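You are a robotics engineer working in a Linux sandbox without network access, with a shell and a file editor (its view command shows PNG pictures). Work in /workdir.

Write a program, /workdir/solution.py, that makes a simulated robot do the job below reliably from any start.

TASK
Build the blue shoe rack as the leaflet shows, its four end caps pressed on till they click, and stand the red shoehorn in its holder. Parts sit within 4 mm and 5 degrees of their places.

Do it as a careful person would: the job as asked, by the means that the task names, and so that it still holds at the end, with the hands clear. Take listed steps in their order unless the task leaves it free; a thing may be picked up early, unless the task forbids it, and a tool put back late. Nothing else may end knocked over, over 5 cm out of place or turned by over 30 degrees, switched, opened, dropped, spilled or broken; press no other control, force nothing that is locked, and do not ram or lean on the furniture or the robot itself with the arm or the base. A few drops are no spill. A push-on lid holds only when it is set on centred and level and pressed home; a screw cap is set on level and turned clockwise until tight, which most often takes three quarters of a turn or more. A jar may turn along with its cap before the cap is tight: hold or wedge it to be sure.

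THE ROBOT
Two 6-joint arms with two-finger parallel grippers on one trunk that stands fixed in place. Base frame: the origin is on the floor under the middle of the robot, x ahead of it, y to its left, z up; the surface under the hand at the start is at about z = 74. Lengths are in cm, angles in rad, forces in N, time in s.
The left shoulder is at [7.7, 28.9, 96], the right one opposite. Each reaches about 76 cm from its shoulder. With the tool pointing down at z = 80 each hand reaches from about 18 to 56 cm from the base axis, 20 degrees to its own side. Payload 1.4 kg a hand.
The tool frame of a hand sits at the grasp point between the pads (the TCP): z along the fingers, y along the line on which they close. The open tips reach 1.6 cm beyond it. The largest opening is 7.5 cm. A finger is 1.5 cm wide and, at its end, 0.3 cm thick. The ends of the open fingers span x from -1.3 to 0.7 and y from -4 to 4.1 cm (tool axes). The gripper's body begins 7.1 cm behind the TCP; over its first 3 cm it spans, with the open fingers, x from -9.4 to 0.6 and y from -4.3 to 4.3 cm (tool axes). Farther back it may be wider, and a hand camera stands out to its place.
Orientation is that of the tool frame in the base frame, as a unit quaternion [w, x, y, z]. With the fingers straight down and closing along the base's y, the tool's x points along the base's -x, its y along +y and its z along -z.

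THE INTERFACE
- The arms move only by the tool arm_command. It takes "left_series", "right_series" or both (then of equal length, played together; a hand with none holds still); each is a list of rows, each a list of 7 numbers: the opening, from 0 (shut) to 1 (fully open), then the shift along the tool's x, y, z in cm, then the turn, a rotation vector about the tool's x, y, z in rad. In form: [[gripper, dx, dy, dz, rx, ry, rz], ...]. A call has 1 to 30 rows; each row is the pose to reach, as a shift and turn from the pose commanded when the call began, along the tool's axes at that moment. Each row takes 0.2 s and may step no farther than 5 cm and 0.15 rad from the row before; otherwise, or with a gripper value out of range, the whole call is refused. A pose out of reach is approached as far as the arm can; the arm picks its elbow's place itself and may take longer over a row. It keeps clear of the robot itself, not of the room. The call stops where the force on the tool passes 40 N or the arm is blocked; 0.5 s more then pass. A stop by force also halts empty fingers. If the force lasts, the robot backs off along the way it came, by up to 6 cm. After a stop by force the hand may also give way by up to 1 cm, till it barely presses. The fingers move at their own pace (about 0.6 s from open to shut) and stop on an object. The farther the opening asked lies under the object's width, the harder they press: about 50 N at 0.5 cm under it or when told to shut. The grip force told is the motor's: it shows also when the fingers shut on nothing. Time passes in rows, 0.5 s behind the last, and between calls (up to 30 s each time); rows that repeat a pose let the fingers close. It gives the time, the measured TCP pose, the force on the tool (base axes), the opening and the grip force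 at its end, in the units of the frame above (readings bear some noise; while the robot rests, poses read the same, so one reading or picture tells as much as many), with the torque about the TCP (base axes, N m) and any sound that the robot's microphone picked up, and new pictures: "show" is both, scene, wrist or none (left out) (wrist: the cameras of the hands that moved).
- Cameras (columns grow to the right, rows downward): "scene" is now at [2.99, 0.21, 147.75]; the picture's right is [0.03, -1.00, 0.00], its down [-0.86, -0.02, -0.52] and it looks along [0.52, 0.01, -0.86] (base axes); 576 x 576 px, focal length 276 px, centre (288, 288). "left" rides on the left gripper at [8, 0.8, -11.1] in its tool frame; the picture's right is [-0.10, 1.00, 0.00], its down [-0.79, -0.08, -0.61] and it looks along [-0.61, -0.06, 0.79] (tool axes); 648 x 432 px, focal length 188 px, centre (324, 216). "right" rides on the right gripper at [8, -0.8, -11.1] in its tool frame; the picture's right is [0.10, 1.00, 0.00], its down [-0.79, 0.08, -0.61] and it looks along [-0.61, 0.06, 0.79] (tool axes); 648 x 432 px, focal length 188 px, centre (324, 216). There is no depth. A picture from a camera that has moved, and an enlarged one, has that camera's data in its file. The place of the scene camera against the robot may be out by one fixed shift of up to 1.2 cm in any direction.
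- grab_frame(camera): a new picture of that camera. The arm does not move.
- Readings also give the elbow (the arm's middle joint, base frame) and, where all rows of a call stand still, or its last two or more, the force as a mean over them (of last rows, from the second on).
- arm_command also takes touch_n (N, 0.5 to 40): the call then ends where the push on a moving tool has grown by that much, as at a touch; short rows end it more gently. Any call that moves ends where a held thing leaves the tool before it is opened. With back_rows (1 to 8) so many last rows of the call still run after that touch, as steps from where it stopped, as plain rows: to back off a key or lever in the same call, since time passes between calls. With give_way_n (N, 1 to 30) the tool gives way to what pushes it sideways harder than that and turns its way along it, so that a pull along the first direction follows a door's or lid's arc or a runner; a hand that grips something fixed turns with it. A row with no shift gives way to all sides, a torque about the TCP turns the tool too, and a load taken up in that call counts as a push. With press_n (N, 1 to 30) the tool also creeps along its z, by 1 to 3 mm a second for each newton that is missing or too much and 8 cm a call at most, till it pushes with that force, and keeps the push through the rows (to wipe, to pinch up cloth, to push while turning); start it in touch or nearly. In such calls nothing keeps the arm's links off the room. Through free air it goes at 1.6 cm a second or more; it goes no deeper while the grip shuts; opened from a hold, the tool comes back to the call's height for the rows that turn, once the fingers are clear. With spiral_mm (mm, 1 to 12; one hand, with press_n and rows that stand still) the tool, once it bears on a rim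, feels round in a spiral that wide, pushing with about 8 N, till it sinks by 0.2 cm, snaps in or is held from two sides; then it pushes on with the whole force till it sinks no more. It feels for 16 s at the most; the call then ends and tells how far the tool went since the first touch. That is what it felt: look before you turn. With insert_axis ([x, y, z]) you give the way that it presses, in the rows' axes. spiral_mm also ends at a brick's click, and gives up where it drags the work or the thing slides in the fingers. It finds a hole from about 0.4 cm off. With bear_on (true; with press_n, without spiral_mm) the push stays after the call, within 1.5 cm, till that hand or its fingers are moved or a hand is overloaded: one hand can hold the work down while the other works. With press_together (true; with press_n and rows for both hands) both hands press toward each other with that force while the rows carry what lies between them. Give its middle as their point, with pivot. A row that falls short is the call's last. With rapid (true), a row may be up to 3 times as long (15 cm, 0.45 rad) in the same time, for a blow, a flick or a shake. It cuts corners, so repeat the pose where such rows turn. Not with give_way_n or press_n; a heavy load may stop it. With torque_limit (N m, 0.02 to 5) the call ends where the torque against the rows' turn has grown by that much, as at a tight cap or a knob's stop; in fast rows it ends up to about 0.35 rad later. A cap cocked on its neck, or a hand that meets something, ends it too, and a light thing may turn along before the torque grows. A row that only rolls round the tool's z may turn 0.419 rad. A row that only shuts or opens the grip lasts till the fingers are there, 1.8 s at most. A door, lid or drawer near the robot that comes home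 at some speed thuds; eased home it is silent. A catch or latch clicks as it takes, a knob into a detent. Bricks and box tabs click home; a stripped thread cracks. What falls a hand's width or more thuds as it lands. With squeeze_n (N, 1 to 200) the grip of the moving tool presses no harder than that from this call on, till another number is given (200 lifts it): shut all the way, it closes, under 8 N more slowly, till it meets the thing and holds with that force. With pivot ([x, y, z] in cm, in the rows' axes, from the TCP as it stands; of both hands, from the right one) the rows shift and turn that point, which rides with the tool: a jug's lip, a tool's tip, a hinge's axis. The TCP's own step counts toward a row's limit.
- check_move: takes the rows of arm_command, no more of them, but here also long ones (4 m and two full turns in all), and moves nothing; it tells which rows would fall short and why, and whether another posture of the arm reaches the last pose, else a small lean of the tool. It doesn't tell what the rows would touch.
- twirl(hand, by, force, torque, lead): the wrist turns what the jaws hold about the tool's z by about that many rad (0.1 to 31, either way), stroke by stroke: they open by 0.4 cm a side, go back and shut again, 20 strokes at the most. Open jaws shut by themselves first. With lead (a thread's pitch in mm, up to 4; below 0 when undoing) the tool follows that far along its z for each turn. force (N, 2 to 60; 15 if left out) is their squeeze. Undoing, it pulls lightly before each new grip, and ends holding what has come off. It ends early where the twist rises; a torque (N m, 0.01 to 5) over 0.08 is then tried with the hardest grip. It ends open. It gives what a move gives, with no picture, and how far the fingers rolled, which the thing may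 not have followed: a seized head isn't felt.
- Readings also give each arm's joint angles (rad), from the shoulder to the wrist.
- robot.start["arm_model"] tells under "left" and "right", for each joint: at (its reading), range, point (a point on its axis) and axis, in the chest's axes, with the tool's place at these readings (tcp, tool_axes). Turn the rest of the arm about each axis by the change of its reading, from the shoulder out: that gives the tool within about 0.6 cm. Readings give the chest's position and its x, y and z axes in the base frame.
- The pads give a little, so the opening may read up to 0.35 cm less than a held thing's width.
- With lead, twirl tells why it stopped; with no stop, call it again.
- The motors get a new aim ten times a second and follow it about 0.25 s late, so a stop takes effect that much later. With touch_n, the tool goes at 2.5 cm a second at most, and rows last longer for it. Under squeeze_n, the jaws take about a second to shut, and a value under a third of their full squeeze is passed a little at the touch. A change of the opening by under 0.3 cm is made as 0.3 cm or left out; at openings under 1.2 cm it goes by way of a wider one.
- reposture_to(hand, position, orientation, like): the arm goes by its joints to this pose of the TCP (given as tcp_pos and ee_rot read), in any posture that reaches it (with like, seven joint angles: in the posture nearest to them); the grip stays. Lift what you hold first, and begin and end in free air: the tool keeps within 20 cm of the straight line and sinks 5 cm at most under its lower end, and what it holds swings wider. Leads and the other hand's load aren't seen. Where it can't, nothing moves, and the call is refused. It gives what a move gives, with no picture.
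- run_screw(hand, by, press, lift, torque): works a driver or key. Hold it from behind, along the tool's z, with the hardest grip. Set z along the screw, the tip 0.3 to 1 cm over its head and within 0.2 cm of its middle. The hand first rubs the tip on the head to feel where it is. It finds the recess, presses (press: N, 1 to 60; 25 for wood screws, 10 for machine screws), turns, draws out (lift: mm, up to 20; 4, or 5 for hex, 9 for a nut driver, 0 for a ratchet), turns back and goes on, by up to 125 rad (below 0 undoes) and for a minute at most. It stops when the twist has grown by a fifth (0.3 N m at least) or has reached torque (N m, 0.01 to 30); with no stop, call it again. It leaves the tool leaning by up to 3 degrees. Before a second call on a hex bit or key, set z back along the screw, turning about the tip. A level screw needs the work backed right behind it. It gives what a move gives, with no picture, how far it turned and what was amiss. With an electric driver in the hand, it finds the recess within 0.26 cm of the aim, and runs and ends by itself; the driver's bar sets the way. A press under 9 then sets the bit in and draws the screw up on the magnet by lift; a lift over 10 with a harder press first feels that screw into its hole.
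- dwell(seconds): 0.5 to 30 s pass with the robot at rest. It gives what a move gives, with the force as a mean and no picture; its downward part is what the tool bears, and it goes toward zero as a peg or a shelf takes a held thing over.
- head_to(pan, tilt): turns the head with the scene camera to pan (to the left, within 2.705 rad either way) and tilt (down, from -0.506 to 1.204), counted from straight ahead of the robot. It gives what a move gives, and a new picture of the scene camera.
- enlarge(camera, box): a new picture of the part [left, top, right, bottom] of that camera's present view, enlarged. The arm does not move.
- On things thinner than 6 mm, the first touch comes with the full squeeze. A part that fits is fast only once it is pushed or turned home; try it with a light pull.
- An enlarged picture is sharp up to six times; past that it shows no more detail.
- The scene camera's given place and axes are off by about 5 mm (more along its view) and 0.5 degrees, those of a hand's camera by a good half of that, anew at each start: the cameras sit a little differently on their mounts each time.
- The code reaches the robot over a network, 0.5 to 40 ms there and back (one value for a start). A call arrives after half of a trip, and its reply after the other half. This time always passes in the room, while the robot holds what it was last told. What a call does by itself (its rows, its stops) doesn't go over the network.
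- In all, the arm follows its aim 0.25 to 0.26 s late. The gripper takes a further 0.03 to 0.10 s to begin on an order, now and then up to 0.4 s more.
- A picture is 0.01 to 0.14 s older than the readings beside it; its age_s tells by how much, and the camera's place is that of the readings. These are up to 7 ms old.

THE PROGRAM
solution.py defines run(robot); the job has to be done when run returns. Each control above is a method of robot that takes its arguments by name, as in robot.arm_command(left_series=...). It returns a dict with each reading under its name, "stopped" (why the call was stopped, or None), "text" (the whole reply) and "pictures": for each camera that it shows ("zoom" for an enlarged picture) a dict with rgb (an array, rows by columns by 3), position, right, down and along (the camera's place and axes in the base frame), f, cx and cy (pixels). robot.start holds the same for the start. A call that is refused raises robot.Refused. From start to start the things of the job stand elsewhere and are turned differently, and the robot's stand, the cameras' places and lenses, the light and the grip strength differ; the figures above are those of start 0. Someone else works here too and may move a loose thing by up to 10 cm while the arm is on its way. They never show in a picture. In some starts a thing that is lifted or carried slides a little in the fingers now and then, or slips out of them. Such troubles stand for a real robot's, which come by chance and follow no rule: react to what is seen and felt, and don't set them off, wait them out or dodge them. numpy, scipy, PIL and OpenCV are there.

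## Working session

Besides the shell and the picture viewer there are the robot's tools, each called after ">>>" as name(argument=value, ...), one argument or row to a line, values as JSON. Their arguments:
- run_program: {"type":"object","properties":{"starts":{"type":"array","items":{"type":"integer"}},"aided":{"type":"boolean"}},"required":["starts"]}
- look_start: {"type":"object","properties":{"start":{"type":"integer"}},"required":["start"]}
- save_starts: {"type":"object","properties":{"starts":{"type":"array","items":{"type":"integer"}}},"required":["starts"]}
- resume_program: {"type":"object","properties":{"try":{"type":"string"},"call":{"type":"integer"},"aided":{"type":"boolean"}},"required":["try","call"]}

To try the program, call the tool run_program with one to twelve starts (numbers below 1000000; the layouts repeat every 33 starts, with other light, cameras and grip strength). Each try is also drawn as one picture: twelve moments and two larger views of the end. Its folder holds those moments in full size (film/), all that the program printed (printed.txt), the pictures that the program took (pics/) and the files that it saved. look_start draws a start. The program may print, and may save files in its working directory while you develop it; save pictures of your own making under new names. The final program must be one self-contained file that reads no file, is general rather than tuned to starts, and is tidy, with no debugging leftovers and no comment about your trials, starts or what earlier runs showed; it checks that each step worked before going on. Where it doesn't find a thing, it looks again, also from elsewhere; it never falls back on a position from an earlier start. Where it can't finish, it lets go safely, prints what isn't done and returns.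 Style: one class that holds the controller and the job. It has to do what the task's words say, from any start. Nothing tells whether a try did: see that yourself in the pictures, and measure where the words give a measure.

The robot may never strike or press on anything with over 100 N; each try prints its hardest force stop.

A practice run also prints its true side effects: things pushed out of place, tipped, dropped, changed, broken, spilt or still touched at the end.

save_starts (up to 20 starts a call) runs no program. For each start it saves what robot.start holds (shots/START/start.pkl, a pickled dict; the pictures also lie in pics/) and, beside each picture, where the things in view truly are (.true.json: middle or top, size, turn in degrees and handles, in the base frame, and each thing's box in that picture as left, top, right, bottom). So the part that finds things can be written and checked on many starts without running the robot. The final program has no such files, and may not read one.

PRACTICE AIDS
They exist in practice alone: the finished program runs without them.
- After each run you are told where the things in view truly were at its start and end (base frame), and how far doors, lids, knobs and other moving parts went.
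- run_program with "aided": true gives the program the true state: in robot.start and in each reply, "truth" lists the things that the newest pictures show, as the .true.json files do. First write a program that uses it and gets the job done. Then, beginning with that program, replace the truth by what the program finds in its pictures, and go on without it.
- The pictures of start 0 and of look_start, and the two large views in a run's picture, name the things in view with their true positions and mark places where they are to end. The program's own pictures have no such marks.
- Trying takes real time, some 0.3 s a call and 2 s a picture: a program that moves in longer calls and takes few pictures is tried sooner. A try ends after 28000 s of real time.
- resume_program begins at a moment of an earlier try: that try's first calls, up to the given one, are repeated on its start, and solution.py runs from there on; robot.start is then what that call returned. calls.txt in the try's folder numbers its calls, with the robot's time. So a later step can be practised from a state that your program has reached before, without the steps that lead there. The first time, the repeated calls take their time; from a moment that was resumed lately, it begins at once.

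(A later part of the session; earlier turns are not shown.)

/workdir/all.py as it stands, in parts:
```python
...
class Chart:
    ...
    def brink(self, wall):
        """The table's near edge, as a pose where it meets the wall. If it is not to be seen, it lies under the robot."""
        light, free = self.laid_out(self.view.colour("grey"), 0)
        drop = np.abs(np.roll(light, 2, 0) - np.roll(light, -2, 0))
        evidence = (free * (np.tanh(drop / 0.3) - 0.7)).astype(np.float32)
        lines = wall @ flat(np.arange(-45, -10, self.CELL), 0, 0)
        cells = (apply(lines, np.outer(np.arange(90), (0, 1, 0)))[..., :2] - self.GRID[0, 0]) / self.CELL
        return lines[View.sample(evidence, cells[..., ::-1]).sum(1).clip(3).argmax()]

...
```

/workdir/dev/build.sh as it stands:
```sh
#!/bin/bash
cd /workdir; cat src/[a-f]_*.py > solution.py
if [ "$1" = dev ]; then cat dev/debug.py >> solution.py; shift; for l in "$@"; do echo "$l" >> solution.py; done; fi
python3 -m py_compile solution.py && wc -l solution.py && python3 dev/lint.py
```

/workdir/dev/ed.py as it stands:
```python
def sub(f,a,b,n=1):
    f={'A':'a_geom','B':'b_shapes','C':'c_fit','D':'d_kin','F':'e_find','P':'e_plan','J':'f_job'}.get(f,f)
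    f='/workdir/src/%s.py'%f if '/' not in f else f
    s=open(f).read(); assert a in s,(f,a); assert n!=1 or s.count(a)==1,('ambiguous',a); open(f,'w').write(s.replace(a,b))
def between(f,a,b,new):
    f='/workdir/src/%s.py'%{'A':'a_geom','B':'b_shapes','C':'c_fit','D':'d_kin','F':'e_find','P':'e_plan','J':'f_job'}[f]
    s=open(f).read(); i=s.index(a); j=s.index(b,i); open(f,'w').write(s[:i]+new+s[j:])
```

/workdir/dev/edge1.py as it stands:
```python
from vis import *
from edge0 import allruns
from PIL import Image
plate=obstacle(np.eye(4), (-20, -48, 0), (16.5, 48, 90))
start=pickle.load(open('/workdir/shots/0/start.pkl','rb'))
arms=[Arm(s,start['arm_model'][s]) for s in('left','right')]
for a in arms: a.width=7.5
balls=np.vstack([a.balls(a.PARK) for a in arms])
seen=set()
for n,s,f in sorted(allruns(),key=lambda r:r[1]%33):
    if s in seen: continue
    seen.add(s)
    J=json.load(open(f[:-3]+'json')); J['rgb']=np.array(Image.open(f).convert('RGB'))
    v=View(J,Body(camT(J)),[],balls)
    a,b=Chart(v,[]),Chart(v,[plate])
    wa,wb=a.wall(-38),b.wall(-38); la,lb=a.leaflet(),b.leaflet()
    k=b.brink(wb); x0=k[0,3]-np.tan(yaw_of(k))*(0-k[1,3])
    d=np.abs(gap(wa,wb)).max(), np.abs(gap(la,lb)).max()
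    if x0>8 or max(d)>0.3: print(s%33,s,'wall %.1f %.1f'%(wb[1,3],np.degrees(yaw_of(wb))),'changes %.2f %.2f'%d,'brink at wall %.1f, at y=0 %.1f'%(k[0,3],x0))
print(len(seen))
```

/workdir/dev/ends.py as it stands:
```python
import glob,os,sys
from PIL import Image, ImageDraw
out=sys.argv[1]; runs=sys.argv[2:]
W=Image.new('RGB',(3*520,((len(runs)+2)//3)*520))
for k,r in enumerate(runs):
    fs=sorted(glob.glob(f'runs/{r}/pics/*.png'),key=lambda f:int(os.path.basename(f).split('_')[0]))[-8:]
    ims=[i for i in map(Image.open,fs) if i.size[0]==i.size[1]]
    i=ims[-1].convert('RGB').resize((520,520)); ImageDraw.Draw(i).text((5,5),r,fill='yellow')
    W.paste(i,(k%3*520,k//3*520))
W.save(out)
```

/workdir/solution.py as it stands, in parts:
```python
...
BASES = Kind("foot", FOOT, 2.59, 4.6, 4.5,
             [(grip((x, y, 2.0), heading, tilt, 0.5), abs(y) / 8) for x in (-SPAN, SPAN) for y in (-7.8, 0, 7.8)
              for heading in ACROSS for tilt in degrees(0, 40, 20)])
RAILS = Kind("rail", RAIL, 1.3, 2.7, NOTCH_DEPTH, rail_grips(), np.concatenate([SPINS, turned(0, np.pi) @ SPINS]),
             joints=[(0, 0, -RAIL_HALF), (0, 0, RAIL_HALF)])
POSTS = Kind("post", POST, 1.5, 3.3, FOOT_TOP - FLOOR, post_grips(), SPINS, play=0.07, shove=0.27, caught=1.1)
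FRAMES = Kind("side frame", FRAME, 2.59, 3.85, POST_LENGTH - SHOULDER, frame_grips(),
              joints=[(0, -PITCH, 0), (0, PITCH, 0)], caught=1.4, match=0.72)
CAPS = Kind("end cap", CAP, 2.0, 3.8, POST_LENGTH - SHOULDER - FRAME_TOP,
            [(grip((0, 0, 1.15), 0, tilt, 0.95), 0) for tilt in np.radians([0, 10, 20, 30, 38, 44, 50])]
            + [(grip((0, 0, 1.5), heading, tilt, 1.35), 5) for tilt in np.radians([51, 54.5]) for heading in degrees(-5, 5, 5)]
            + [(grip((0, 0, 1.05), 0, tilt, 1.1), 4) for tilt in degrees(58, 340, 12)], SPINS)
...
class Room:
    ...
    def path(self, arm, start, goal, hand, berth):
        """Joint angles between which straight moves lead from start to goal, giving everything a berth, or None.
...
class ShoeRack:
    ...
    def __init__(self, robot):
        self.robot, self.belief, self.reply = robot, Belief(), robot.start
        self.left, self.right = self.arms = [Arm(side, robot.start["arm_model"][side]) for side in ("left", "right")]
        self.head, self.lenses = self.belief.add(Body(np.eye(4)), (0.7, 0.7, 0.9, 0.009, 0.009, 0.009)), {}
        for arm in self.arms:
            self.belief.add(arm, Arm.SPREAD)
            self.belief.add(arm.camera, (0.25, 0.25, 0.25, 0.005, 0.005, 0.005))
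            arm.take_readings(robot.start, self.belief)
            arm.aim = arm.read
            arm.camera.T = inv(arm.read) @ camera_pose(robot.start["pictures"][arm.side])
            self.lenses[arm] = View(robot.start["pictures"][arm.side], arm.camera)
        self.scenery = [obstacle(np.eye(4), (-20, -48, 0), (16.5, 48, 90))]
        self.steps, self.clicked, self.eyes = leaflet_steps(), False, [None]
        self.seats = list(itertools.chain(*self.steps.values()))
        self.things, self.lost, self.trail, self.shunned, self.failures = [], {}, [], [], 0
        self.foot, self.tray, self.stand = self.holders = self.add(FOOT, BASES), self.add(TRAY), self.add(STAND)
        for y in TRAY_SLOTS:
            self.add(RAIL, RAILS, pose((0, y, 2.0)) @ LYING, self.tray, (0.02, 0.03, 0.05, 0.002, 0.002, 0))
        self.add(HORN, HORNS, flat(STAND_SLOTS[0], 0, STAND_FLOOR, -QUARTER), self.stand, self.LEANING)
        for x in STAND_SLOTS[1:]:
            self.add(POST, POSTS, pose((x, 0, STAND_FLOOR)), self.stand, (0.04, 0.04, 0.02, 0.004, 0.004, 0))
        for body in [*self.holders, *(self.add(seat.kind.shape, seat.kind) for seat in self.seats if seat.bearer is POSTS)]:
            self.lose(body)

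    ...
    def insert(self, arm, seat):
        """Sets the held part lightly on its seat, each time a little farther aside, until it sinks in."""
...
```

```bash
cd /workdir; python3 - <<'E'
import sys; sys.path.insert(0,'dev')
from ed import *
sub('F','evidence = (free * (np.tanh','evidence = (ndimage.minimum_filter(free, 5) * (np.tanh')
sub('J','''        for arm in self.arms:
            if arm.held and arm.held.kind in (BASES, FRAMES, CAPS, RAILS, POSTS)[:3 if self.failures < 3 else 5]:''','''        kinds = [BASES, FRAMES, CAPS] + ([RAILS, POSTS] if self.failures > 2 else [])
        for arm in self.arms:
            if arm.held and arm.held.kind in kinds:''')
E
(cd dev && python3 edge1.py | grep -v "at wall 0\."); dev/build.sh; diff old/solution_030.py solution.py
```

```text
15 15 wall -42.8 4.0 changes 0.40 0.02 brink at wall 22.1, at y=0 19.0
30 30 wall -42.8 2.0 changes 0.00 0.00 brink at wall 24.0, at y=0 22.5
74
2035 solution.py
unused: [] long lines: []
876a877,885
>     def brink(self, wall):
>         """The table's near edge, as a pose where it meets the wall. If it is not to be seen, it lies under the robot."""
>         light, free = self.laid_out(self.view.colour("grey"), 0)
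>         drop = np.abs(np.roll(light, 2, 0) - np.roll(light, -2, 0))
>         evidence = (ndimage.minimum_filter(free, 5) * (np.tanh(drop / 0.3) - 0.7)).astype(np.float32)
>         lines = wall @ flat(np.arange(-45, -10, self.CELL), 0, 0)
>         cells = (apply(lines, np.outer(np.arange(90), (0, 1, 0)))[..., :2] - self.GRID[0, 0]) / self.CELL
>         return lines[View.sample(evidence, cells[..., ::-1]).sum(1).clip(3).argmax()]
> 
1477c1486
<         """The wall on the right, the leaflet, and the space of the things to the left of the rails."""
---
>         """The wall on the right, the table's near edge, the leaflet, and the space of the things to the left of the rails."""
1479,1480c1488,1489
<         chart = Chart(view, self.things)
<         edge = chart.leaflet()
---
>         chart = Chart(view, self.things + self.scenery[:1])
>         edge, wall = chart.leaflet(), chart.wall(self.stand.hull()[:, 1].min())
1486c1495
<         return [obstacle(chart.wall(self.stand.hull()[:, 1].min()), (-60, -30, 0), (60, 0.5, 100)),
---
>         return [obstacle(wall, (-60, -30, 0), (60, 0.5, 100)), obstacle(chart.brink(wall), (-20, 0, -1), (-1.5, 120, 0)),
1974a1984
>         kinds = [BASES, FRAMES, CAPS] + ([RAILS, POSTS] if self.failures > 2 else [])
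1976c1986
<             if arm.held and arm.held.kind in (BASES, FRAMES, CAPS, RAILS, POSTS)[:3 if self.failures < 3 else 5]:
---
>             if arm.held and arm.held.kind in kinds:
```

>>> run_program(
  starts=[32,63,96,48,43,100,74,75,77,66,69,68],
)

```text
start 32: the program ran to its end; ended at 1974 s after 1222 calls; force stops 0; side effects: none; picture: runs/031_start32/film.png
truly, at the start (base frame, cm): blue rack foot middle [37.6, 2.1, 75.8], turned -11.0 degrees; steel rail middle [48.3, 44.1, 76.0], turned 6.0 degrees; steel rail middle [48.6, 41.1, 76.0], turned 6.0 degrees; steel rail middle [48.9, 38.0, 76.0], turned 6.0 degrees; steel rail middle [49.3, 34.9, 76.0], turned 6.0 degrees; steel rail middle [49.6, 31.8, 76.0], turned 6.0 degrees; steel rail middle [49.9, 28.7, 76.0], turned 6.0 degrees; steel rail middle [50.2, 25.6, 76.0], turned 6.0 degrees; steel rail middle [50.5, 22.5, 76.0], turned 6.0 degrees; grey rack post middle [46.9, -28.6, 84.1], turned -86.0 degrees; grey rack post middle [51.6, -28.3, 84.1], turned -86.0 degrees; grey rack post middle [56.3, -27.9, 84.1], turned -86.0 degrees; grey rack post middle [61.0, -27.6, 84.1], turned -86.0 degrees; blue side frame middle [64.1, -12.0, 75.3], turned 175.0 degrees; blue side frame middle [38.5, -21.1, 75.3], turned -94.0 degrees; red shoehorn middle [42.3, -29.4, 82.1], turned -86.0 degrees
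truly, at the end (base frame, cm): blue rack foot middle [40.4, -0.8, 75.8], turned -36.0 degrees; steel rail middle [43.1, 4.7, 91.7], turned -36.0 degrees; steel rail middle [38.4, -1.8, 91.7], turned -36.0 degrees; steel rail middle [36.2, -5.1, 91.7], turned -36.0 degrees; steel rail middle [43.1, 4.7, 76.9], turned -36.0 degrees; steel rail middle [40.8, 1.4, 76.9], turned -36.0 degrees; steel rail middle [38.5, -1.8, 77.0], turned -36.0 degrees; steel rail middle [36.2, -5.1, 76.9], turned -36.0 degrees; steel rail middle [40.8, 1.4, 91.7], turned -36.0 degrees; grey rack post middle [56.4, -0.2, 84.3], turned -69.0 degrees; grey rack post middle [34.4, 15.7, 84.3], turned -46.0 degrees; grey rack post middle [44.9, -16.0, 84.3], turned -114.0 degrees; grey rack post middle [22.9, -0.3, 84.3], turned -115.0 degrees; blue side frame middle [28.7, 7.7, 91.1], turned -36.0 degrees; blue side frame middle [50.6, -8.1, 91.1], turned 144.0 degrees; red shoehorn middle [50.4, -12.9, 82.3], turned -36.0 degrees
Setback: the side frame is not where it was
Setback: the end cap would not go into its seat

start 63: the program ran to its end; ended at 1660 s after 1100 calls; force stops 0; side effects: none; picture: runs/031_start63/film.png
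truly, at the start (base frame, cm): blue rack foot middle [51.9, 10.7, 75.8], turned -2.0 degrees; steel rail middle [48.7, 53.7, 76.0], turned 1.0 degrees; steel rail middle [48.7, 50.6, 76.0], turned 1.0 degrees; steel rail middle [48.7, 47.5, 76.0], turned 1.0 degrees; steel rail middle [48.8, 44.4, 76.0], turned 1.0 degrees; steel rail middle [48.8, 41.3, 76.0], turned 1.0 degrees; steel rail middle [48.8, 38.2, 76.0], turned 1.0 degrees; steel rail middle [48.9, 35.1, 76.0], turned 1.0 degrees; steel rail middle [48.9, 32.0, 76.0], turned 1.0 degrees; grey rack post middle [53.9, -24.0, 84.1], turned -83.0 degrees; grey rack post middle [58.6, -23.4, 84.1], turned -83.0 degrees; grey rack post middle [63.2, -22.9, 84.1], turned -83.0 degrees; grey rack post middle [67.9, -22.4, 84.1], turned -83.0 degrees; blue side frame middle [53.1, -7.4, 75.3], turned 87.0 degrees; blue side frame middle [60.7, -15.4, 75.3], turned 92.0 degrees; red shoehorn middle [49.3, -25.0, 82.1], turned -83.0 degrees
truly, at the end (base frame, cm): blue rack foot middle [40.2, -1.2, 75.8], turned -68.0 degrees; steel rail middle [34.3, -2.7, 91.7], turned -68.0 degrees; steel rail middle [45.4, 2.0, 77.0], turned -68.0 degrees; steel rail middle [41.7, 0.4, 76.9], turned -68.0 degrees; steel rail middle [38.1, -1.1, 76.9], turned -68.0 degrees; steel rail middle [34.3, -2.5, 76.9], turned -68.0 degrees; steel rail middle [45.4, 1.9, 91.7], turned -68.0 degrees; steel rail middle [41.8, 0.3, 91.7], turned -68.0 degrees; steel rail middle [38.0, -1.2, 91.7], turned -68.0 degrees; grey rack post middle [43.9, 15.9, 84.3], turned -65.0 degrees; grey rack post middle [54.0, -9.1, 84.3], turned -82.0 degrees; grey rack post middle [25.7, 8.6, 84.3], turned -37.0 degrees; grey rack post middle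 [35.8, -16.5, 84.3], turned -142.0 degrees; blue side frame middle [34.8, 12.3, 91.1], turned -68.0 degrees; blue side frame middle [44.9, -12.9, 91.1], turned 112.0 degrees; red shoehorn middle [42.1, -16.7, 82.3], turned -68.0 degrees

start 96: the program ran to its end; ended at 1708 s after 1069 calls; force stops 0; side effects: none; picture: runs/031_start96/film.png
truly, at the start (base frame, cm): blue rack foot middle [51.9, 10.7, 75.8], turned -2.0 degrees; steel rail middle [48.7, 53.7, 76.0], turned 1.0 degrees; steel rail middle [48.7, 50.6, 76.0], turned 1.0 degrees; steel rail middle [48.7, 47.5, 76.0], turned 1.0 degrees; steel rail middle [48.8, 44.4, 76.0], turned 1.0 degrees; steel rail middle [48.8, 41.3, 76.0], turned 1.0 degrees; steel rail middle [48.8, 38.2, 76.0], turned 1.0 degrees; steel rail middle [48.9, 35.1, 76.0], turned 1.0 degrees; steel rail middle [48.9, 32.0, 76.0], turned 1.0 degrees; grey rack post middle [53.9, -24.0, 84.1], turned -83.0 degrees; grey rack post middle [58.6, -23.4, 84.1], turned -83.0 degrees; grey rack post middle [63.2, -22.9, 84.1], turned -83.0 degrees; grey rack post middle [67.9, -22.4, 84.1], turned -83.0 degrees; blue side frame middle [53.1, -7.4, 75.3], turned 87.0 degrees; blue side frame middle [60.7, -15.4, 75.3], turned 92.0 degrees; red shoehorn middle [49.3, -25.0, 82.1], turned -83.0 degrees
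truly, at the end (base frame, cm): blue rack foot middle [39.3, -1.2, 75.8], turned -68.0 degrees; steel rail middle [33.4, -2.6, 91.7], turned -68.0 degrees; steel rail middle [40.8, 0.5, 91.7], turned -68.0 degrees; steel rail middle [44.6, 1.9, 91.7], turned -68.0 degrees; steel rail middle [37.1, -1.1, 77.0], turned -68.0 degrees; steel rail middle [40.8, 0.4, 76.9], turned -68.0 degrees; steel rail middle [44.5, 1.9, 76.9], turned -68.0 degrees; steel rail middle [33.4, -2.5, 77.0], turned -68.0 degrees; steel rail middle [37.1, -1.2, 91.7], turned -68.0 degrees; grey rack post middle [42.9, 15.9, 84.3], turned -38.0 degrees; grey rack post middle [53.1, -9.1, 84.3], turned -99.0 degrees; grey rack post middle [24.8, 8.5, 84.3], turned -37.0 degrees; grey rack post middle [35.0, -16.5, 84.3], turned -53.0 degrees; blue side frame middle [33.9, 12.2, 91.1], turned -68.0 degrees; blue side frame middle [44.1, -12.8, 91.1], turned 112.0 degrees; red shoehorn middle [41.4, -16.7, 82.3], turned -68.0 degrees
Setback: the end cap is not where it was

start 48: the program ran to its end; ended at 1647 s after 1029 calls; force stops 0; side effects: none; picture: runs/031_start48/film.png
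truly, at the start (base frame, cm): blue rack foot middle [52.1, 12.9, 75.8], turned -86.0 degrees; steel rail middle [51.8, 55.7, 76.0], turned -3.0 degrees; steel rail middle [51.7, 52.6, 76.0], turned -3.0 degrees; steel rail middle [51.5, 49.5, 76.0], turned -3.0 degrees; steel rail middle [51.3, 46.4, 76.0], turned -3.0 degrees; steel rail middle [51.1, 43.4, 76.0], turned -3.0 degrees; steel rail middle [51.0, 40.3, 76.0], turned -3.0 degrees; steel rail middle [50.8, 37.2, 76.0], turned -3.0 degrees; steel rail middle [50.6, 34.1, 76.0], turned -3.0 degrees; grey rack post middle [51.2, -22.7, 84.1], turned -87.0 degrees; grey rack post middle [55.9, -22.5, 84.1], turned -87.0 degrees; grey rack post middle [60.6, -22.2, 84.1], turned -87.0 degrees; grey rack post middle [65.3, -21.9, 84.1], turned -87.0 degrees; blue side frame middle [29.8, 0.7, 75.3], turned -19.0 degrees; blue side frame middle [54.3, -11.5, 75.3], turned -115.0 degrees; red shoehorn middle [46.6, -23.5, 82.1], turned -87.0 degrees
truly, at the end (base frame, cm): blue rack foot middle [39.4, -1.6, 75.8], turned -49.0 degrees; steel rail middle [34.2, -4.7, 91.7], turned -50.0 degrees; steel rail middle [40.3, 0.5, 91.7], turned -49.0 degrees; steel rail middle [43.4, 3.0, 91.7], turned -50.0 degrees; steel rail middle [34.2, -4.7, 76.9], turned -50.0 degrees; steel rail middle [37.3, -2.2, 77.0], turned -49.0 degrees; steel rail middle [43.3, 3.1, 76.9], turned -49.0 degrees; steel rail middle [40.3, 0.4, 76.9], turned -49.0 degrees; steel rail middle [37.3, -2.2, 91.7], turned -50.0 degrees; grey rack post middle [37.4, 15.8, 84.3], turned -63.0 degrees; grey rack post middle [55.0, -4.8, 84.3], turned -107.0 degrees; grey rack post middle [22.6, 3.1, 84.3], turned -17.0 degrees; grey rack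 post middle [40.1, -17.5, 84.3], turned -137.0 degrees; blue side frame middle [47.6, -11.1, 91.1], turned 130.0 degrees; blue side frame middle [30.0, 9.4, 91.1], turned -50.0 degrees; red shoehorn middle [46.2, -15.7, 82.3], turned -49.0 degrees

start 43: the program ran to its end; ended at 1848 s after 1169 calls; force stops 0; side effects: none; picture: runs/031_start43/film.png
truly, at the start (base frame, cm): blue rack foot middle [52.1, 2.7, 75.8], turned -176.0 degrees; steel rail middle [50.8, 44.0, 76.0], turned -25.0 degrees; steel rail middle [49.5, 41.2, 76.0], turned -25.0 degrees; steel rail middle [48.1, 38.4, 76.0], turned -25.0 degrees; steel rail middle [46.8, 35.6, 76.0], turned -25.0 degrees; steel rail middle [45.5, 32.8, 76.0], turned -25.0 degrees; steel rail middle [44.2, 30.0, 76.0], turned -25.0 degrees; steel rail middle [42.9, 27.2, 76.0], turned -25.0 degrees; steel rail middle [41.5, 24.4, 76.0], turned -25.0 degrees; grey rack post middle [42.4, -30.2, 84.1], turned -87.0 degrees; grey rack post middle [47.1, -29.9, 84.1], turned -87.0 degrees; grey rack post middle [51.8, -29.7, 84.1], turned -87.0 degrees; grey rack post middle [56.5, -29.5, 84.1], turned -87.0 degrees; blue side frame middle [52.9, -12.5, 75.3], turned 96.0 degrees; blue side frame middle [64.9, -20.7, 75.3], turned 88.0 degrees; red shoehorn middle [37.7, -30.9, 82.1], turned -87.0 degrees
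truly, at the end (base frame, cm): blue rack foot middle [40.1, -5.5, 75.8], turned -50.0 degrees; steel rail middle [38.0, -6.0, 91.7], turned -51.0 degrees; steel rail middle [41.1, -3.6, 91.7], turned -50.0 degrees; steel rail middle [44.1, -1.0, 91.7], turned -50.0 degrees; steel rail middle [38.0, -6.0, 76.9], turned -50.0 degrees; steel rail middle [34.8, -8.5, 76.9], turned -51.0 degrees; steel rail middle [41.1, -3.5, 76.9], turned -51.0 degrees; steel rail middle [44.2, -0.9, 76.9], turned -51.0 degrees; steel rail middle [34.9, -8.5, 91.7], turned -51.0 degrees; grey rack post middle [55.7, -8.9, 84.3], turned -81.0 degrees; grey rack post middle [38.4, 11.9, 84.3], turned -65.0 degrees; grey rack post middle [40.5, -21.4, 84.3], turned -141.0 degrees; grey rack post middle [23.4, -0.5, 84.3], turned -143.0 degrees; blue side frame middle [48.1, -15.2, 91.1], turned 129.0 degrees; blue side frame middle [30.9, 5.7, 91.1], turned -51.0 degrees; red shoehorn middle [46.7, -19.7, 82.3], turned -50.0 degrees
Setback: the side frame slipped out of the fingers
Setback: the foot needs a new grip
Setback: the foot is not where it was

start 100: the program ran to its end; ended at 1563 s after 1019 calls; force stops 0; side effects: none; picture: runs/031_start100/film.png
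truly, at the start (base frame, cm): blue rack foot middle [56.3, -7.3, 75.8], turned -89.0 degrees; steel rail middle [55.6, 38.1, 76.0], turned -8.0 degrees; steel rail middle [55.2, 35.0, 76.0], turned -8.0 degrees; steel rail middle [54.8, 31.9, 76.0], turned -8.0 degrees; steel rail middle [54.3, 28.9, 76.0], turned -8.0 degrees; steel rail middle [53.9, 25.8, 76.0], turned -8.0 degrees; steel rail middle [53.5, 22.7, 76.0], turned -8.0 degrees; steel rail middle [53.1, 19.6, 76.0], turned -8.0 degrees; steel rail middle [52.7, 16.6, 76.0], turned -8.0 degrees; grey rack post middle [48.9, -45.2, 84.1], turned -93.0 degrees; grey rack post middle [53.5, -45.5, 84.1], turned -93.0 degrees; grey rack post middle [58.2, -45.8, 84.1], turned -93.0 degrees; grey rack post middle [62.9, -46.0, 84.1], turned -93.0 degrees; blue side frame middle [52.6, -27.0, 75.3], turned -94.0 degrees; blue side frame middle [28.1, -19.7, 75.3], turned -10.0 degrees; red shoehorn middle [44.1, -45.5, 82.1], turned -93.0 degrees
truly, at the end (base frame, cm): blue rack foot middle [40.2, -4.9, 75.8], turned -44.0 degrees; steel rail middle [40.9, -2.8, 91.7], turned -44.0 degrees; steel rail middle [43.7, 0.0, 76.9], turned -45.0 degrees; steel rail middle [35.2, -8.4, 76.9], turned -45.0 degrees; steel rail middle [40.8, -2.8, 76.9], turned -45.0 degrees; steel rail middle [38.0, -5.6, 76.9], turned -44.0 degrees; steel rail middle [35.2, -8.5, 91.7], turned -45.0 degrees; steel rail middle [43.7, 0.0, 91.7], turned -44.0 degrees; steel rail middle [38.1, -5.7, 91.7], turned -44.0 degrees; grey rack post middle [56.0, -6.7, 84.3], turned -71.0 degrees; grey rack post middle [36.7, 12.2, 84.3], turned -76.0 degrees; grey rack post middle [42.3, -20.7, 84.3], turned -133.0 degrees; grey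 rack post middle [23.0, -1.8, 84.3], turned 14.0 degrees; blue side frame middle [29.8, 5.2, 91.1], turned -45.0 degrees; blue side frame middle [49.2, -13.7, 91.1], turned 135.0 degrees; red shoehorn middle [48.2, -18.4, 82.3], turned -44.0 degrees
Setback: the side frame is not where it was

start 74: the program ran to its end; ended at 1621 s after 1010 calls; force stops 0; side effects: none; picture: runs/031_start74/film.png
truly, at the start (base frame, cm): blue rack foot middle [55.9, 8.8, 75.8], turned -88.0 degrees; steel rail middle [49.0, 52.3, 76.0], turned -5.0 degrees; steel rail middle [48.7, 49.2, 76.0], turned -5.0 degrees; steel rail middle [48.5, 46.1, 76.0], turned -5.0 degrees; steel rail middle [48.2, 43.0, 76.0], turned -5.0 degrees; steel rail middle [48.0, 40.0, 76.0], turned -5.0 degrees; steel rail middle [47.7, 36.9, 76.0], turned -5.0 degrees; steel rail middle [47.5, 33.8, 76.0], turned -5.0 degrees; steel rail middle [47.2, 30.7, 76.0], turned -5.0 degrees; grey rack post middle [59.2, -25.6, 84.1], turned -85.0 degrees; grey rack post middle [63.9, -25.2, 84.1], turned -85.0 degrees; grey rack post middle [68.5, -24.7, 84.1], turned -85.0 degrees; grey rack post middle [73.2, -24.3, 84.1], turned -85.0 degrees; blue side frame middle [50.2, -10.7, 75.3], turned -88.0 degrees; blue side frame middle [50.9, -15.6, 75.3], turned 92.0 degrees; red shoehorn middle [54.6, -26.5, 82.1], turned -85.0 degrees
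truly, at the end (base frame, cm): blue rack foot middle [41.6, -4.0, 75.8], turned -40.0 degrees; steel rail middle [42.1, -1.8, 91.7], turned -41.0 degrees; steel rail middle [36.9, -7.9, 76.9], turned -41.0 degrees; steel rail middle [39.5, -4.8, 76.9], turned -40.0 degrees; steel rail middle [44.8, 1.1, 76.9], turned -41.0 degrees; steel rail middle [42.1, -1.8, 76.9], turned -40.0 degrees; steel rail middle [36.8, -7.9, 91.7], turned -41.0 degrees; steel rail middle [39.5, -4.9, 91.7], turned -41.0 degrees; steel rail middle [44.7, 1.2, 91.7], turned -41.0 degrees; grey rack post middle [57.5, -4.7, 84.3], turned -53.0 degrees; grey rack post middle [36.9, 12.9, 84.3], turned -97.0 degrees; grey rack post middle [44.7, -19.6, 84.3], turned -126.0 degrees; grey rack post middle [24.2, -2.0, 84.3], turned 5.0 degrees; blue side frame middle [30.6, 5.4, 91.1], turned -41.0 degrees; blue side frame middle [51.1, -12.1, 91.1], turned 140.0 degrees; red shoehorn middle [50.5, -16.9, 82.3], turned -40.0 degrees

start 75: the program ran to its end; ended at 1538 s after 1013 calls; force stops 0; side effects: none; picture: runs/031_start75/film.png
truly, at the start (base frame, cm): blue rack foot middle [48.3, 2.9, 75.8], turned -92.0 degrees; steel rail middle [47.2, 45.4, 76.0], turned 5.0 degrees; steel rail middle [47.5, 42.3, 76.0], turned 5.0 degrees; steel rail middle [47.8, 39.2, 76.0], turned 5.0 degrees; steel rail middle [48.1, 36.2, 76.0], turned 5.0 degrees; steel rail middle [48.3, 33.1, 76.0], turned 5.0 degrees; steel rail middle [48.6, 30.0, 76.0], turned 5.0 degrees; steel rail middle [48.9, 26.9, 76.0], turned 5.0 degrees; steel rail middle [49.2, 23.8, 76.0], turned 5.0 degrees; grey rack post middle [56.0, -34.2, 84.1], turned -93.0 degrees; grey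 rack post middle [60.7, -34.5, 84.1], turned -93.0 degrees; grey rack post middle [65.4, -34.8, 84.1], turned -93.0 degrees; grey rack post middle [70.0, -35.0, 84.1], turned -93.0 degrees; blue side frame middle [45.9, -19.0, 75.3], turned -97.0 degrees; blue side frame middle [52.8, -26.1, 75.3], turned 86.0 degrees; red shoehorn middle [51.3, -34.5, 82.1], turned -93.0 degrees
truly, at the end (base frame, cm): blue rack foot middle [38.4, -5.6, 75.8], turned -54.0 degrees; steel rail middle [33.0, -8.4, 91.7], turned -54.0 degrees; steel rail middle [36.2, -6.0, 76.9], turned -54.0 degrees; steel rail middle [39.5, -3.7, 76.9], turned -54.0 degrees; steel rail middle [33.0, -8.4, 76.9], turned -54.0 degrees; steel rail middle [42.7, -1.3, 91.7], turned -54.0 degrees; steel rail middle [39.5, -3.8, 91.7], turned -54.0 degrees; steel rail middle [42.7, -1.4, 76.9], turned -54.0 degrees; steel rail middle [36.2, -6.1, 91.7], turned -54.0 degrees; grey rack post middle [37.7, 11.9, 84.3], turned -68.0 degrees; grey rack post middle [53.7, -10.0, 84.3], turned -129.0 degrees; grey rack post middle [21.9, 0.3, 84.3], turned 49.0 degrees; grey rack post middle [37.9, -21.5, 84.3], turned -143.0 degrees; blue side frame middle [29.9, 6.1, 91.1], turned -54.0 degrees; blue side frame middle [45.8, -15.8, 91.1], turned 126.0 degrees; red shoehorn middle [44.2, -20.2, 82.3], turned -54.0 degrees

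start 77: the program ran to its end; ended at 1632 s after 1058 calls; force stops 0; side effects: none; picture: runs/031_start77/film.png
truly, at the start (base frame, cm): blue rack foot middle [52.6, -2.8, 75.8], turned 94.0 degrees; steel rail middle [44.3, 40.2, 76.0], turned -12.0 degrees; steel rail middle [43.7, 37.2, 76.0], turned -12.0 degrees; steel rail middle [43.0, 34.2, 76.0], turned -12.0 degrees; steel rail middle [42.4, 31.1, 76.0], turned -12.0 degrees; steel rail middle [41.8, 28.1, 76.0], turned -12.0 degrees; steel rail middle [41.1, 25.1, 76.0], turned -12.0 degrees; steel rail middle [40.5, 22.0, 76.0], turned -12.0 degrees; steel rail middle [39.9, 19.0, 76.0], turned -12.0 degrees; grey rack post middle [50.6, -31.0, 84.1], turned -85.0 degrees; grey rack post middle [55.3, -30.6, 84.1], turned -85.0 degrees; grey rack post middle [60.0, -30.2, 84.1], turned -85.0 degrees; grey rack post middle [64.7, -29.9, 84.1], turned -85.0 degrees; blue side frame middle [76.4, -32.0, 75.3], turned -173.0 degrees; blue side frame middle [50.8, -23.1, 75.3], turned 98.0 degrees; red shoehorn middle [46.0, -31.9, 82.1], turned -85.0 degrees
truly, at the end (base frame, cm): blue rack foot middle [40.5, -3.5, 75.8], turned -32.0 degrees; steel rail middle [42.9, 2.1, 91.7], turned -32.0 degrees; steel rail middle [38.6, -4.7, 91.7], turned -32.0 degrees; steel rail middle [38.6, -4.6, 76.9], turned -32.0 degrees; steel rail middle [36.5, -8.1, 76.9], turned -32.0 degrees; steel rail middle [36.4, -8.1, 91.7], turned -32.0 degrees; steel rail middle [42.9, 2.1, 76.9], turned -32.0 degrees; steel rail middle [40.7, -1.2, 76.9], turned -32.0 degrees; steel rail middle [40.7, -1.4, 91.7], turned -32.0 degrees; grey rack post middle [56.3, -1.9, 84.3], turned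 -76.0 degrees; grey rack post middle [33.4, 12.5, 84.3], turned -77.0 degrees; grey rack post middle [46.0, -18.5, 84.3], turned -120.0 degrees; grey rack post middle [23.0, -4.2, 84.3], turned 15.0 degrees; blue side frame middle [28.2, 4.1, 91.1], turned -32.0 degrees; blue side frame middle [51.2, -10.2, 91.1], turned 148.0 degrees; red shoehorn middle [51.3, -14.9, 82.3], turned -32.0 degrees

start 66: the program ran to its end; ended at 1749 s after 1071 calls; force stops 0; side effects: none; picture: runs/031_start66/film.png
truly, at the start (base frame, cm): blue rack foot middle [46.1, 0.9, 75.8], turned -179.0 degrees; steel rail middle [42.1, 42.0, 76.0], turned -7.0 degrees; steel rail middle [41.7, 38.9, 76.0], turned -7.0 degrees; steel rail middle [41.3, 35.8, 76.0], turned -7.0 degrees; steel rail middle [40.9, 32.7, 76.0], turned -7.0 degrees; steel rail middle [40.5, 29.7, 76.0], turned -7.0 degrees; steel rail middle [40.1, 26.6, 76.0], turned -7.0 degrees; steel rail middle [39.7, 23.5, 76.0], turned -7.0 degrees; steel rail middle [39.3, 20.4, 76.0], turned -7.0 degrees; grey rack post middle [48.4, -30.4, 84.1], turned -93.0 degrees; grey rack post middle [53.1, -30.6, 84.1], turned -93.0 degrees; grey rack post middle [57.8, -30.9, 84.1], turned -93.0 degrees; grey rack post middle [62.5, -31.1, 84.1], turned -93.0 degrees; blue side frame middle [50.1, -15.8, 75.3], turned -92.0 degrees; blue side frame middle [65.4, -23.2, 75.3], turned -98.0 degrees; red shoehorn middle [43.7, -30.6, 82.1], turned -93.0 degrees
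truly, at the end (base frame, cm): blue rack foot middle [39.2, -7.3, 75.8], turned -55.0 degrees; steel rail middle [33.7, -9.9, 91.7], turned -55.0 degrees; steel rail middle [40.3, -5.4, 91.7], turned -55.0 degrees; steel rail middle [43.6, -3.1, 91.7], turned -55.0 degrees; steel rail middle [36.9, -7.6, 76.9], turned -55.0 degrees; steel rail middle [33.6, -9.9, 76.9], turned -55.0 degrees; steel rail middle [40.3, -5.4, 76.9], turned -55.0 degrees; steel rail middle [43.6, -3.2, 76.9], turned -55.0 degrees; steel rail middle [37.0, -7.7, 91.7], turned -55.0 degrees; grey rack post middle [54.4, -12.0, 84.3], turned -112.0 degrees; grey rack post middle [38.9, 10.1, 84.3], turned -70.0 degrees; grey rack post middle [38.3, -23.2, 84.3], turned -146.0 degrees; grey rack post middle [22.9, -1.1, 84.3], turned -40.0 degrees; blue side frame middle [30.9, 4.6, 91.1], turned -55.0 degrees; blue side frame middle [46.4, -17.6, 91.1], turned 125.0 degrees; red shoehorn middle [44.7, -22.0, 82.3], turned -55.0 degrees
Setback: the end cap is not where it was

start 69: the program ran to its end; ended at 1570 s after 1012 calls; force stops 0; side effects: none; picture: runs/031_start69/film.png
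truly, at the start (base frame, cm): blue rack foot middle [37.3, -3.9, 75.8], turned -84.0 degrees; steel rail middle [50.1, 42.8, 76.0], turned -1.0 degrees; steel rail middle [50.1, 39.7, 76.0], turned -1.0 degrees; steel rail middle [50.0, 36.6, 76.0], turned -1.0 degrees; steel rail middle [50.0, 33.5, 76.0], turned -1.0 degrees; steel rail middle [49.9, 30.4, 76.0], turned -1.0 degrees; steel rail middle [49.9, 27.3, 76.0], turned -1.0 degrees; steel rail middle [49.9, 24.2, 76.0], turned -1.0 degrees; steel rail middle [49.8, 21.1, 76.0], turned -1.0 degrees; grey rack post middle [49.2, -29.9, 84.1], turned -101.0 degrees; grey rack post middle [53.8, -30.8, 84.1], turned -101.0 degrees; grey rack post middle [58.5, -31.7, 84.1], turned -101.0 degrees; grey rack post middle [63.1, -32.6, 84.1], turned -101.0 degrees; blue side frame middle [52.7, -23.1, 75.3], turned -89.0 degrees; blue side frame middle [58.5, -2.6, 75.3], turned -5.0 degrees; red shoehorn middle [44.5, -29.5, 82.1], turned -101.0 degrees
truly, at the end (base frame, cm): blue rack foot middle [37.9, -4.2, 75.8], turned -58.0 degrees; steel rail middle [32.3, -6.6, 91.7], turned -58.0 degrees; steel rail middle [39.1, -2.5, 91.7], turned -58.0 degrees; steel rail middle [35.7, -4.5, 77.0], turned -58.0 degrees; steel rail middle [32.3, -6.6, 76.9], turned -58.0 degrees; steel rail middle [42.4, -0.3, 91.7], turned -58.0 degrees; steel rail middle [42.5, -0.3, 76.9], turned -58.0 degrees; steel rail middle [39.1, -2.4, 76.9], turned -58.0 degrees; steel rail middle [35.6, -4.5, 91.7], turned -58.0 degrees; grey rack post middle [38.5, 13.2, 84.3], turned -45.0 degrees; grey rack post middle [52.8, -9.7, 84.3], turned -116.0 degrees; grey rack post middle [21.9, 2.8, 84.3], turned -110.0 degrees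; grey rack post middle [36.2, -20.0, 84.3], turned -142.0 degrees; blue side frame middle [44.5, -14.9, 91.1], turned 122.0 degrees; blue side frame middle [30.1, 8.0, 91.1], turned -58.0 degrees; red shoehorn middle [42.5, -19.2, 82.3], turned -58.0 degrees

start 68: the program ran to its end; ended at 1605 s after 1063 calls; force stops 0; side effects: none; picture: runs/031_start68/film.png
truly, at the start (base frame, cm): blue rack foot middle [41.6, -4.2, 75.8], turned 99.0 degrees; steel rail middle [48.3, 41.2, 76.0], turned 3.0 degrees; steel rail middle [48.5, 38.1, 76.0], turned 3.0 degrees; steel rail middle [48.6, 35.0, 76.0], turned 3.0 degrees; steel rail middle [48.8, 31.9, 76.0], turned 3.0 degrees; steel rail middle [48.9, 28.9, 76.0], turned 3.0 degrees; steel rail middle [49.1, 25.8, 76.0], turned 3.0 degrees; steel rail middle [49.3, 22.7, 76.0], turned 3.0 degrees; steel rail middle [49.4, 19.6, 76.0], turned 3.0 degrees; grey rack post middle [46.2, -40.5, 84.1], turned -87.0 degrees; grey rack post middle [50.9, -40.3, 84.1], turned -87.0 degrees; grey rack post middle [55.6, -40.0, 84.1], turned -87.0 degrees; grey rack post middle [60.3, -39.8, 84.1], turned -87.0 degrees; blue side frame middle [60.0, -7.8, 75.3], turned -178.0 degrees; blue side frame middle [53.7, -23.6, 75.3], turned 93.0 degrees; red shoehorn middle [41.6, -41.2, 82.1], turned -87.0 degrees
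truly, at the end (base frame, cm): blue rack foot middle [38.8, -5.3, 75.8], turned -49.0 degrees; steel rail middle [33.7, -8.5, 91.7], turned -49.0 degrees; steel rail middle [42.8, -0.8, 91.7], turned -49.0 degrees; steel rail middle [39.7, -3.3, 91.7], turned -49.0 degrees; steel rail middle [36.7, -5.9, 76.9], turned -50.0 degrees; steel rail middle [39.8, -3.3, 76.9], turned -49.0 degrees; steel rail middle [33.7, -8.5, 76.9], turned -50.0 degrees; steel rail middle [42.8, -0.7, 76.9], turned -50.0 degrees; steel rail middle [36.7, -5.9, 91.7], turned -49.0 degrees; grey rack post middle [54.5, -8.4, 84.3], turned -79.0 degrees; grey rack post middle [36.8, 12.0, 84.3], turned -65.0 degrees; grey rack post middle [39.6, -21.2, 84.3], turned -139.0 degrees; grey rack post middle [22.0, -0.7, 84.3], turned -17.0 degrees; blue side frame middle [47.1, -14.8, 91.1], turned 131.0 degrees; blue side frame middle [29.4, 5.6, 91.1], turned -49.0 degrees; red shoehorn middle [45.7, -19.4, 82.3], turned -49.0 degrees
```

```bash
cd /workdir; python3 dev/ends.py pics/end_c.png 031_start{32,63,96,48,43,100}; python3 dev/ends.py pics/end_d.png 031_start{74,75,77,66,69,68}
python3 - <<'E'
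import numpy as np
# foot x y yaw | 8 rails | 4 posts | 2 frames | horn
D={
32:"40.4 -0.8 -36 43.1 4.7 38.4 -1.8 36.2 -5.1 43.1 4.7 40.8 1.4 38.5 -1.8 36.2 -5.1 40.8 1.4 56.4 -0.2 34.4 15.7 44.9 -16.0 22.9 -0.3 28.7 7.7 50.6 -8.1 50.4 -12.9",
63:"40.2 -1.2 -68 34.3 -2.7 45.4 2.0 41.7 0.4 38.1 -1.1 34.3 -2.5 45.4 1.9 41.8 0.3 38.0 -1.2 43.9 15.9 54.0 -9.1 25.7 8.6 35.8 -16.5 34.8 12.3 44.9 -12.9 42.1 -16.7",
96:"39.3 -1.2 -68 33.4 -2.6 40.8 0.5 44.6 1.9 37.1 -1.1 40.8 0.4 44.5 1.9 33.4 -2.5 37.1 -1.2 42.9 15.9 53.1 -9.1 24.8 8.5 35.0 -16.5 33.9 12.2 44.1 -12.8 41.4 -16.7",
48:"39.4 -1.6 -49 34.2 -4.7 40.3 0.5 43.4 3.0 34.2 -4.7 37.3 -2.2 43.3 3.1 40.3 0.4 37.3 -2.2 37.4 15.8 55.0 -4.8 22.6 3.1 40.1 -17.5 47.6 -11.1 30.0 9.4 46.2 -15.7",
43:"40.1 -5.5 -50 38.0 -6.0 41.1 -3.6 44.1 -1.0 38.0 -6.0 34.8 -8.5 41.1 -3.5 44.2 -0.9 34.9 -8.5 55.7 -8.9 38.4 11.9 40.5 -21.4 23.4 -0.5 48.1 -15.2 30.9 5.7 46.7 -19.7",
100:"40.2 -4.9 -44 40.9 -2.8 43.7 0.0 35.2 -8.4 40.8 -2.8 38.0 -5.6 35.2 -8.5 43.7 0.0 38.1 -5.7 56.0 -6.7 36.7 12.2 42.3 -20.7 23.0 -1.8 29.8 5.2 49.2 -13.7 48.2 -18.4",
74:"41.6 -4.0 -40 42.1 -1.8 36.9 -7.9 39.5 -4.8 44.8 1.1 42.1 -1.8 36.8 -7.9 39.5 -4.9 44.7 1.2 57.5 -4.7 36.9 12.9 44.7 -19.6 24.2 -2.0 30.6 5.4 51.1 -12.1 50.5 -16.9",
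75:"38.4 -5.6 -54 33.0 -8.4 36.2 -6.0 39.5 -3.7 33.0 -8.4 42.7 -1.3 39.5 -3.8 42.7 -1.4 36.2 -6.1 37.7 11.9 53.7 -10.0 21.9 0.3 37.9 -21.5 29.9 6.1 45.8 -15.8 44.2 -20.2",
77:"40.5 -3.5 -32 42.9 2.1 38.6 -4.7 38.6 -4.6 36.5 -8.1 36.4 -8.1 42.9 2.1 40.7 -1.2 40.7 -1.4 56.3 -1.9 33.4 12.5 46.0 -18.5 23.0 -4.2 28.2 4.1 51.2 -10.2 51.3 -14.9",
66:"39.2 -7.3 -55 33.7 -9.9 40.3 -5.4 43.6 -3.1 36.9 -7.6 33.6 -9.9 40.3 -5.4 43.6 -3.2 37.0 -7.7 54.4 -12.0 38.9 10.1 38.3 -23.2 22.9 -1.1 30.9 4.6 46.4 -17.6 44.7 -22.0",
69:"37.9 -4.2 -58 32.3 -6.6 39.1 -2.5 35.7 -4.5 32.3 -6.6 42.4 -0.3 42.5 -0.3 39.1 -2.4 35.6 -4.5 38.5 13.2 52.8 -9.7 21.9 2.8 36.2 -20.0 44.5 -14.9 30.1 8.0 42.5 -19.2",
68:"38.8 -5.3 -49 33.7 -8.5 42.8 -0.8 39.7 -3.3 36.7 -5.9 39.8 -3.3 33.7 -8.5 42.8 -0.7 36.7 -5.9 54.5 -8.4 36.8 12.0 39.6 -21.2 22.0 -0.7 47.1 -14.8 29.4 5.6 45.7 -19.4"}
seats={'rail':[(0,y) for y in(-6,-2,2,6)],'post':[(x,y) for x in(-13.5,13.5) for y in(-9.8,9.8)],'frame':[(-13.5,0),(13.5,0)],'horn':[(15.92,-4)]}
for s,t in D.items():
    v=np.array(t.split(),float); a=np.radians(v[2]); R=np.array([[np.cos(a),-np.sin(a)],[np.sin(a),np.cos(a)]])
    P=(v[3:].reshape(-1,2)-v[:2])@R+[0.96,0]
    o={k:max(np.linalg.norm(p-np.array(seats[k]),axis=1).min() for p in P[sl])*10 for k,sl in zip(seats,(slice(0,8),slice(8,12),slice(12,14),slice(14,15)))}
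    print(s,{k:round(x,1) for k,x in o.items()},'horn',P[-1].round(2))
E
md5sum solution.py runs/031_start32/solution.py; grep -nE "open\(|pickle|truth|imwrite|\.save|debug" solution.py
```

```text
32 {'rail': np.float64(1.0), 'post': np.float64(1.5), 'frame': np.float64(0.9), 'horn': np.float64(2.6)} horn [16.16 -3.91]
63 {'rail': np.float64(1.7), 'post': np.float64(0.6), 'frame': np.float64(0.9), 'horn': np.float64(1.3)} horn [16.04 -4.04]
96 {'rail': np.float64(1.4), 'post': np.float64(0.9), 'frame': np.float64(1.1), 'horn': np.float64(2.4)} horn [16.12 -3.86]
48 {'rail': np.float64(1.2), 'post': np.float64(2.3), 'frame': np.float64(1.2), 'horn': np.float64(1.9)} horn [16.06 -4.12]
43 {'rail': np.float64(1.5), 'post': np.float64(2.4), 'frame': np.float64(1.6), 'horn': np.float64(1.8)} horn [16.08 -4.07]
100 {'rail': np.float64(2.1), 'post': np.float64(1.4), 'frame': np.float64(0.9), 'horn': np.float64(2.3)} horn [16.09 -4.15]
74 {'rail': np.float64(2.2), 'post': np.float64(2.1), 'frame': np.float64(1.3), 'horn': np.float64(2.2)} horn [16.07 -4.16]
75 {'rail': np.float64(1.6), 'post': np.float64(1.4), 'frame': np.float64(0.6), 'horn': np.float64(2.8)} horn [16.18 -3.89]
77 {'rail': np.float64(1.1), 'post': np.float64(0.7), 'frame': np.float64(0.9), 'horn': np.float64(2.5)} horn [16.16 -3.94]
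66 {'rail': np.float64(1.5), 'post': np.float64(0.7), 'frame': np.float64(0.6), 'horn': np.float64(2.5)} horn [16.16 -3.93]
69 {'rail': np.float64(1.7), 'post': np.float64(0.8), 'frame': np.float64(1.5), 'horn': np.float64(2.0)} horn [16.12 -4.05]
68 {'rail': np.float64(1.9), 'post': np.float64(1.4), 'frame': np.float64(0.9), 'horn': np.float64(2.1)} horn [16.13 -4.04]
16b77688f7f1bc231719bfdd385e4f76  solution.py
16b77688f7f1bc231719bfdd385e4f76  runs/031_start32/solution.py
```

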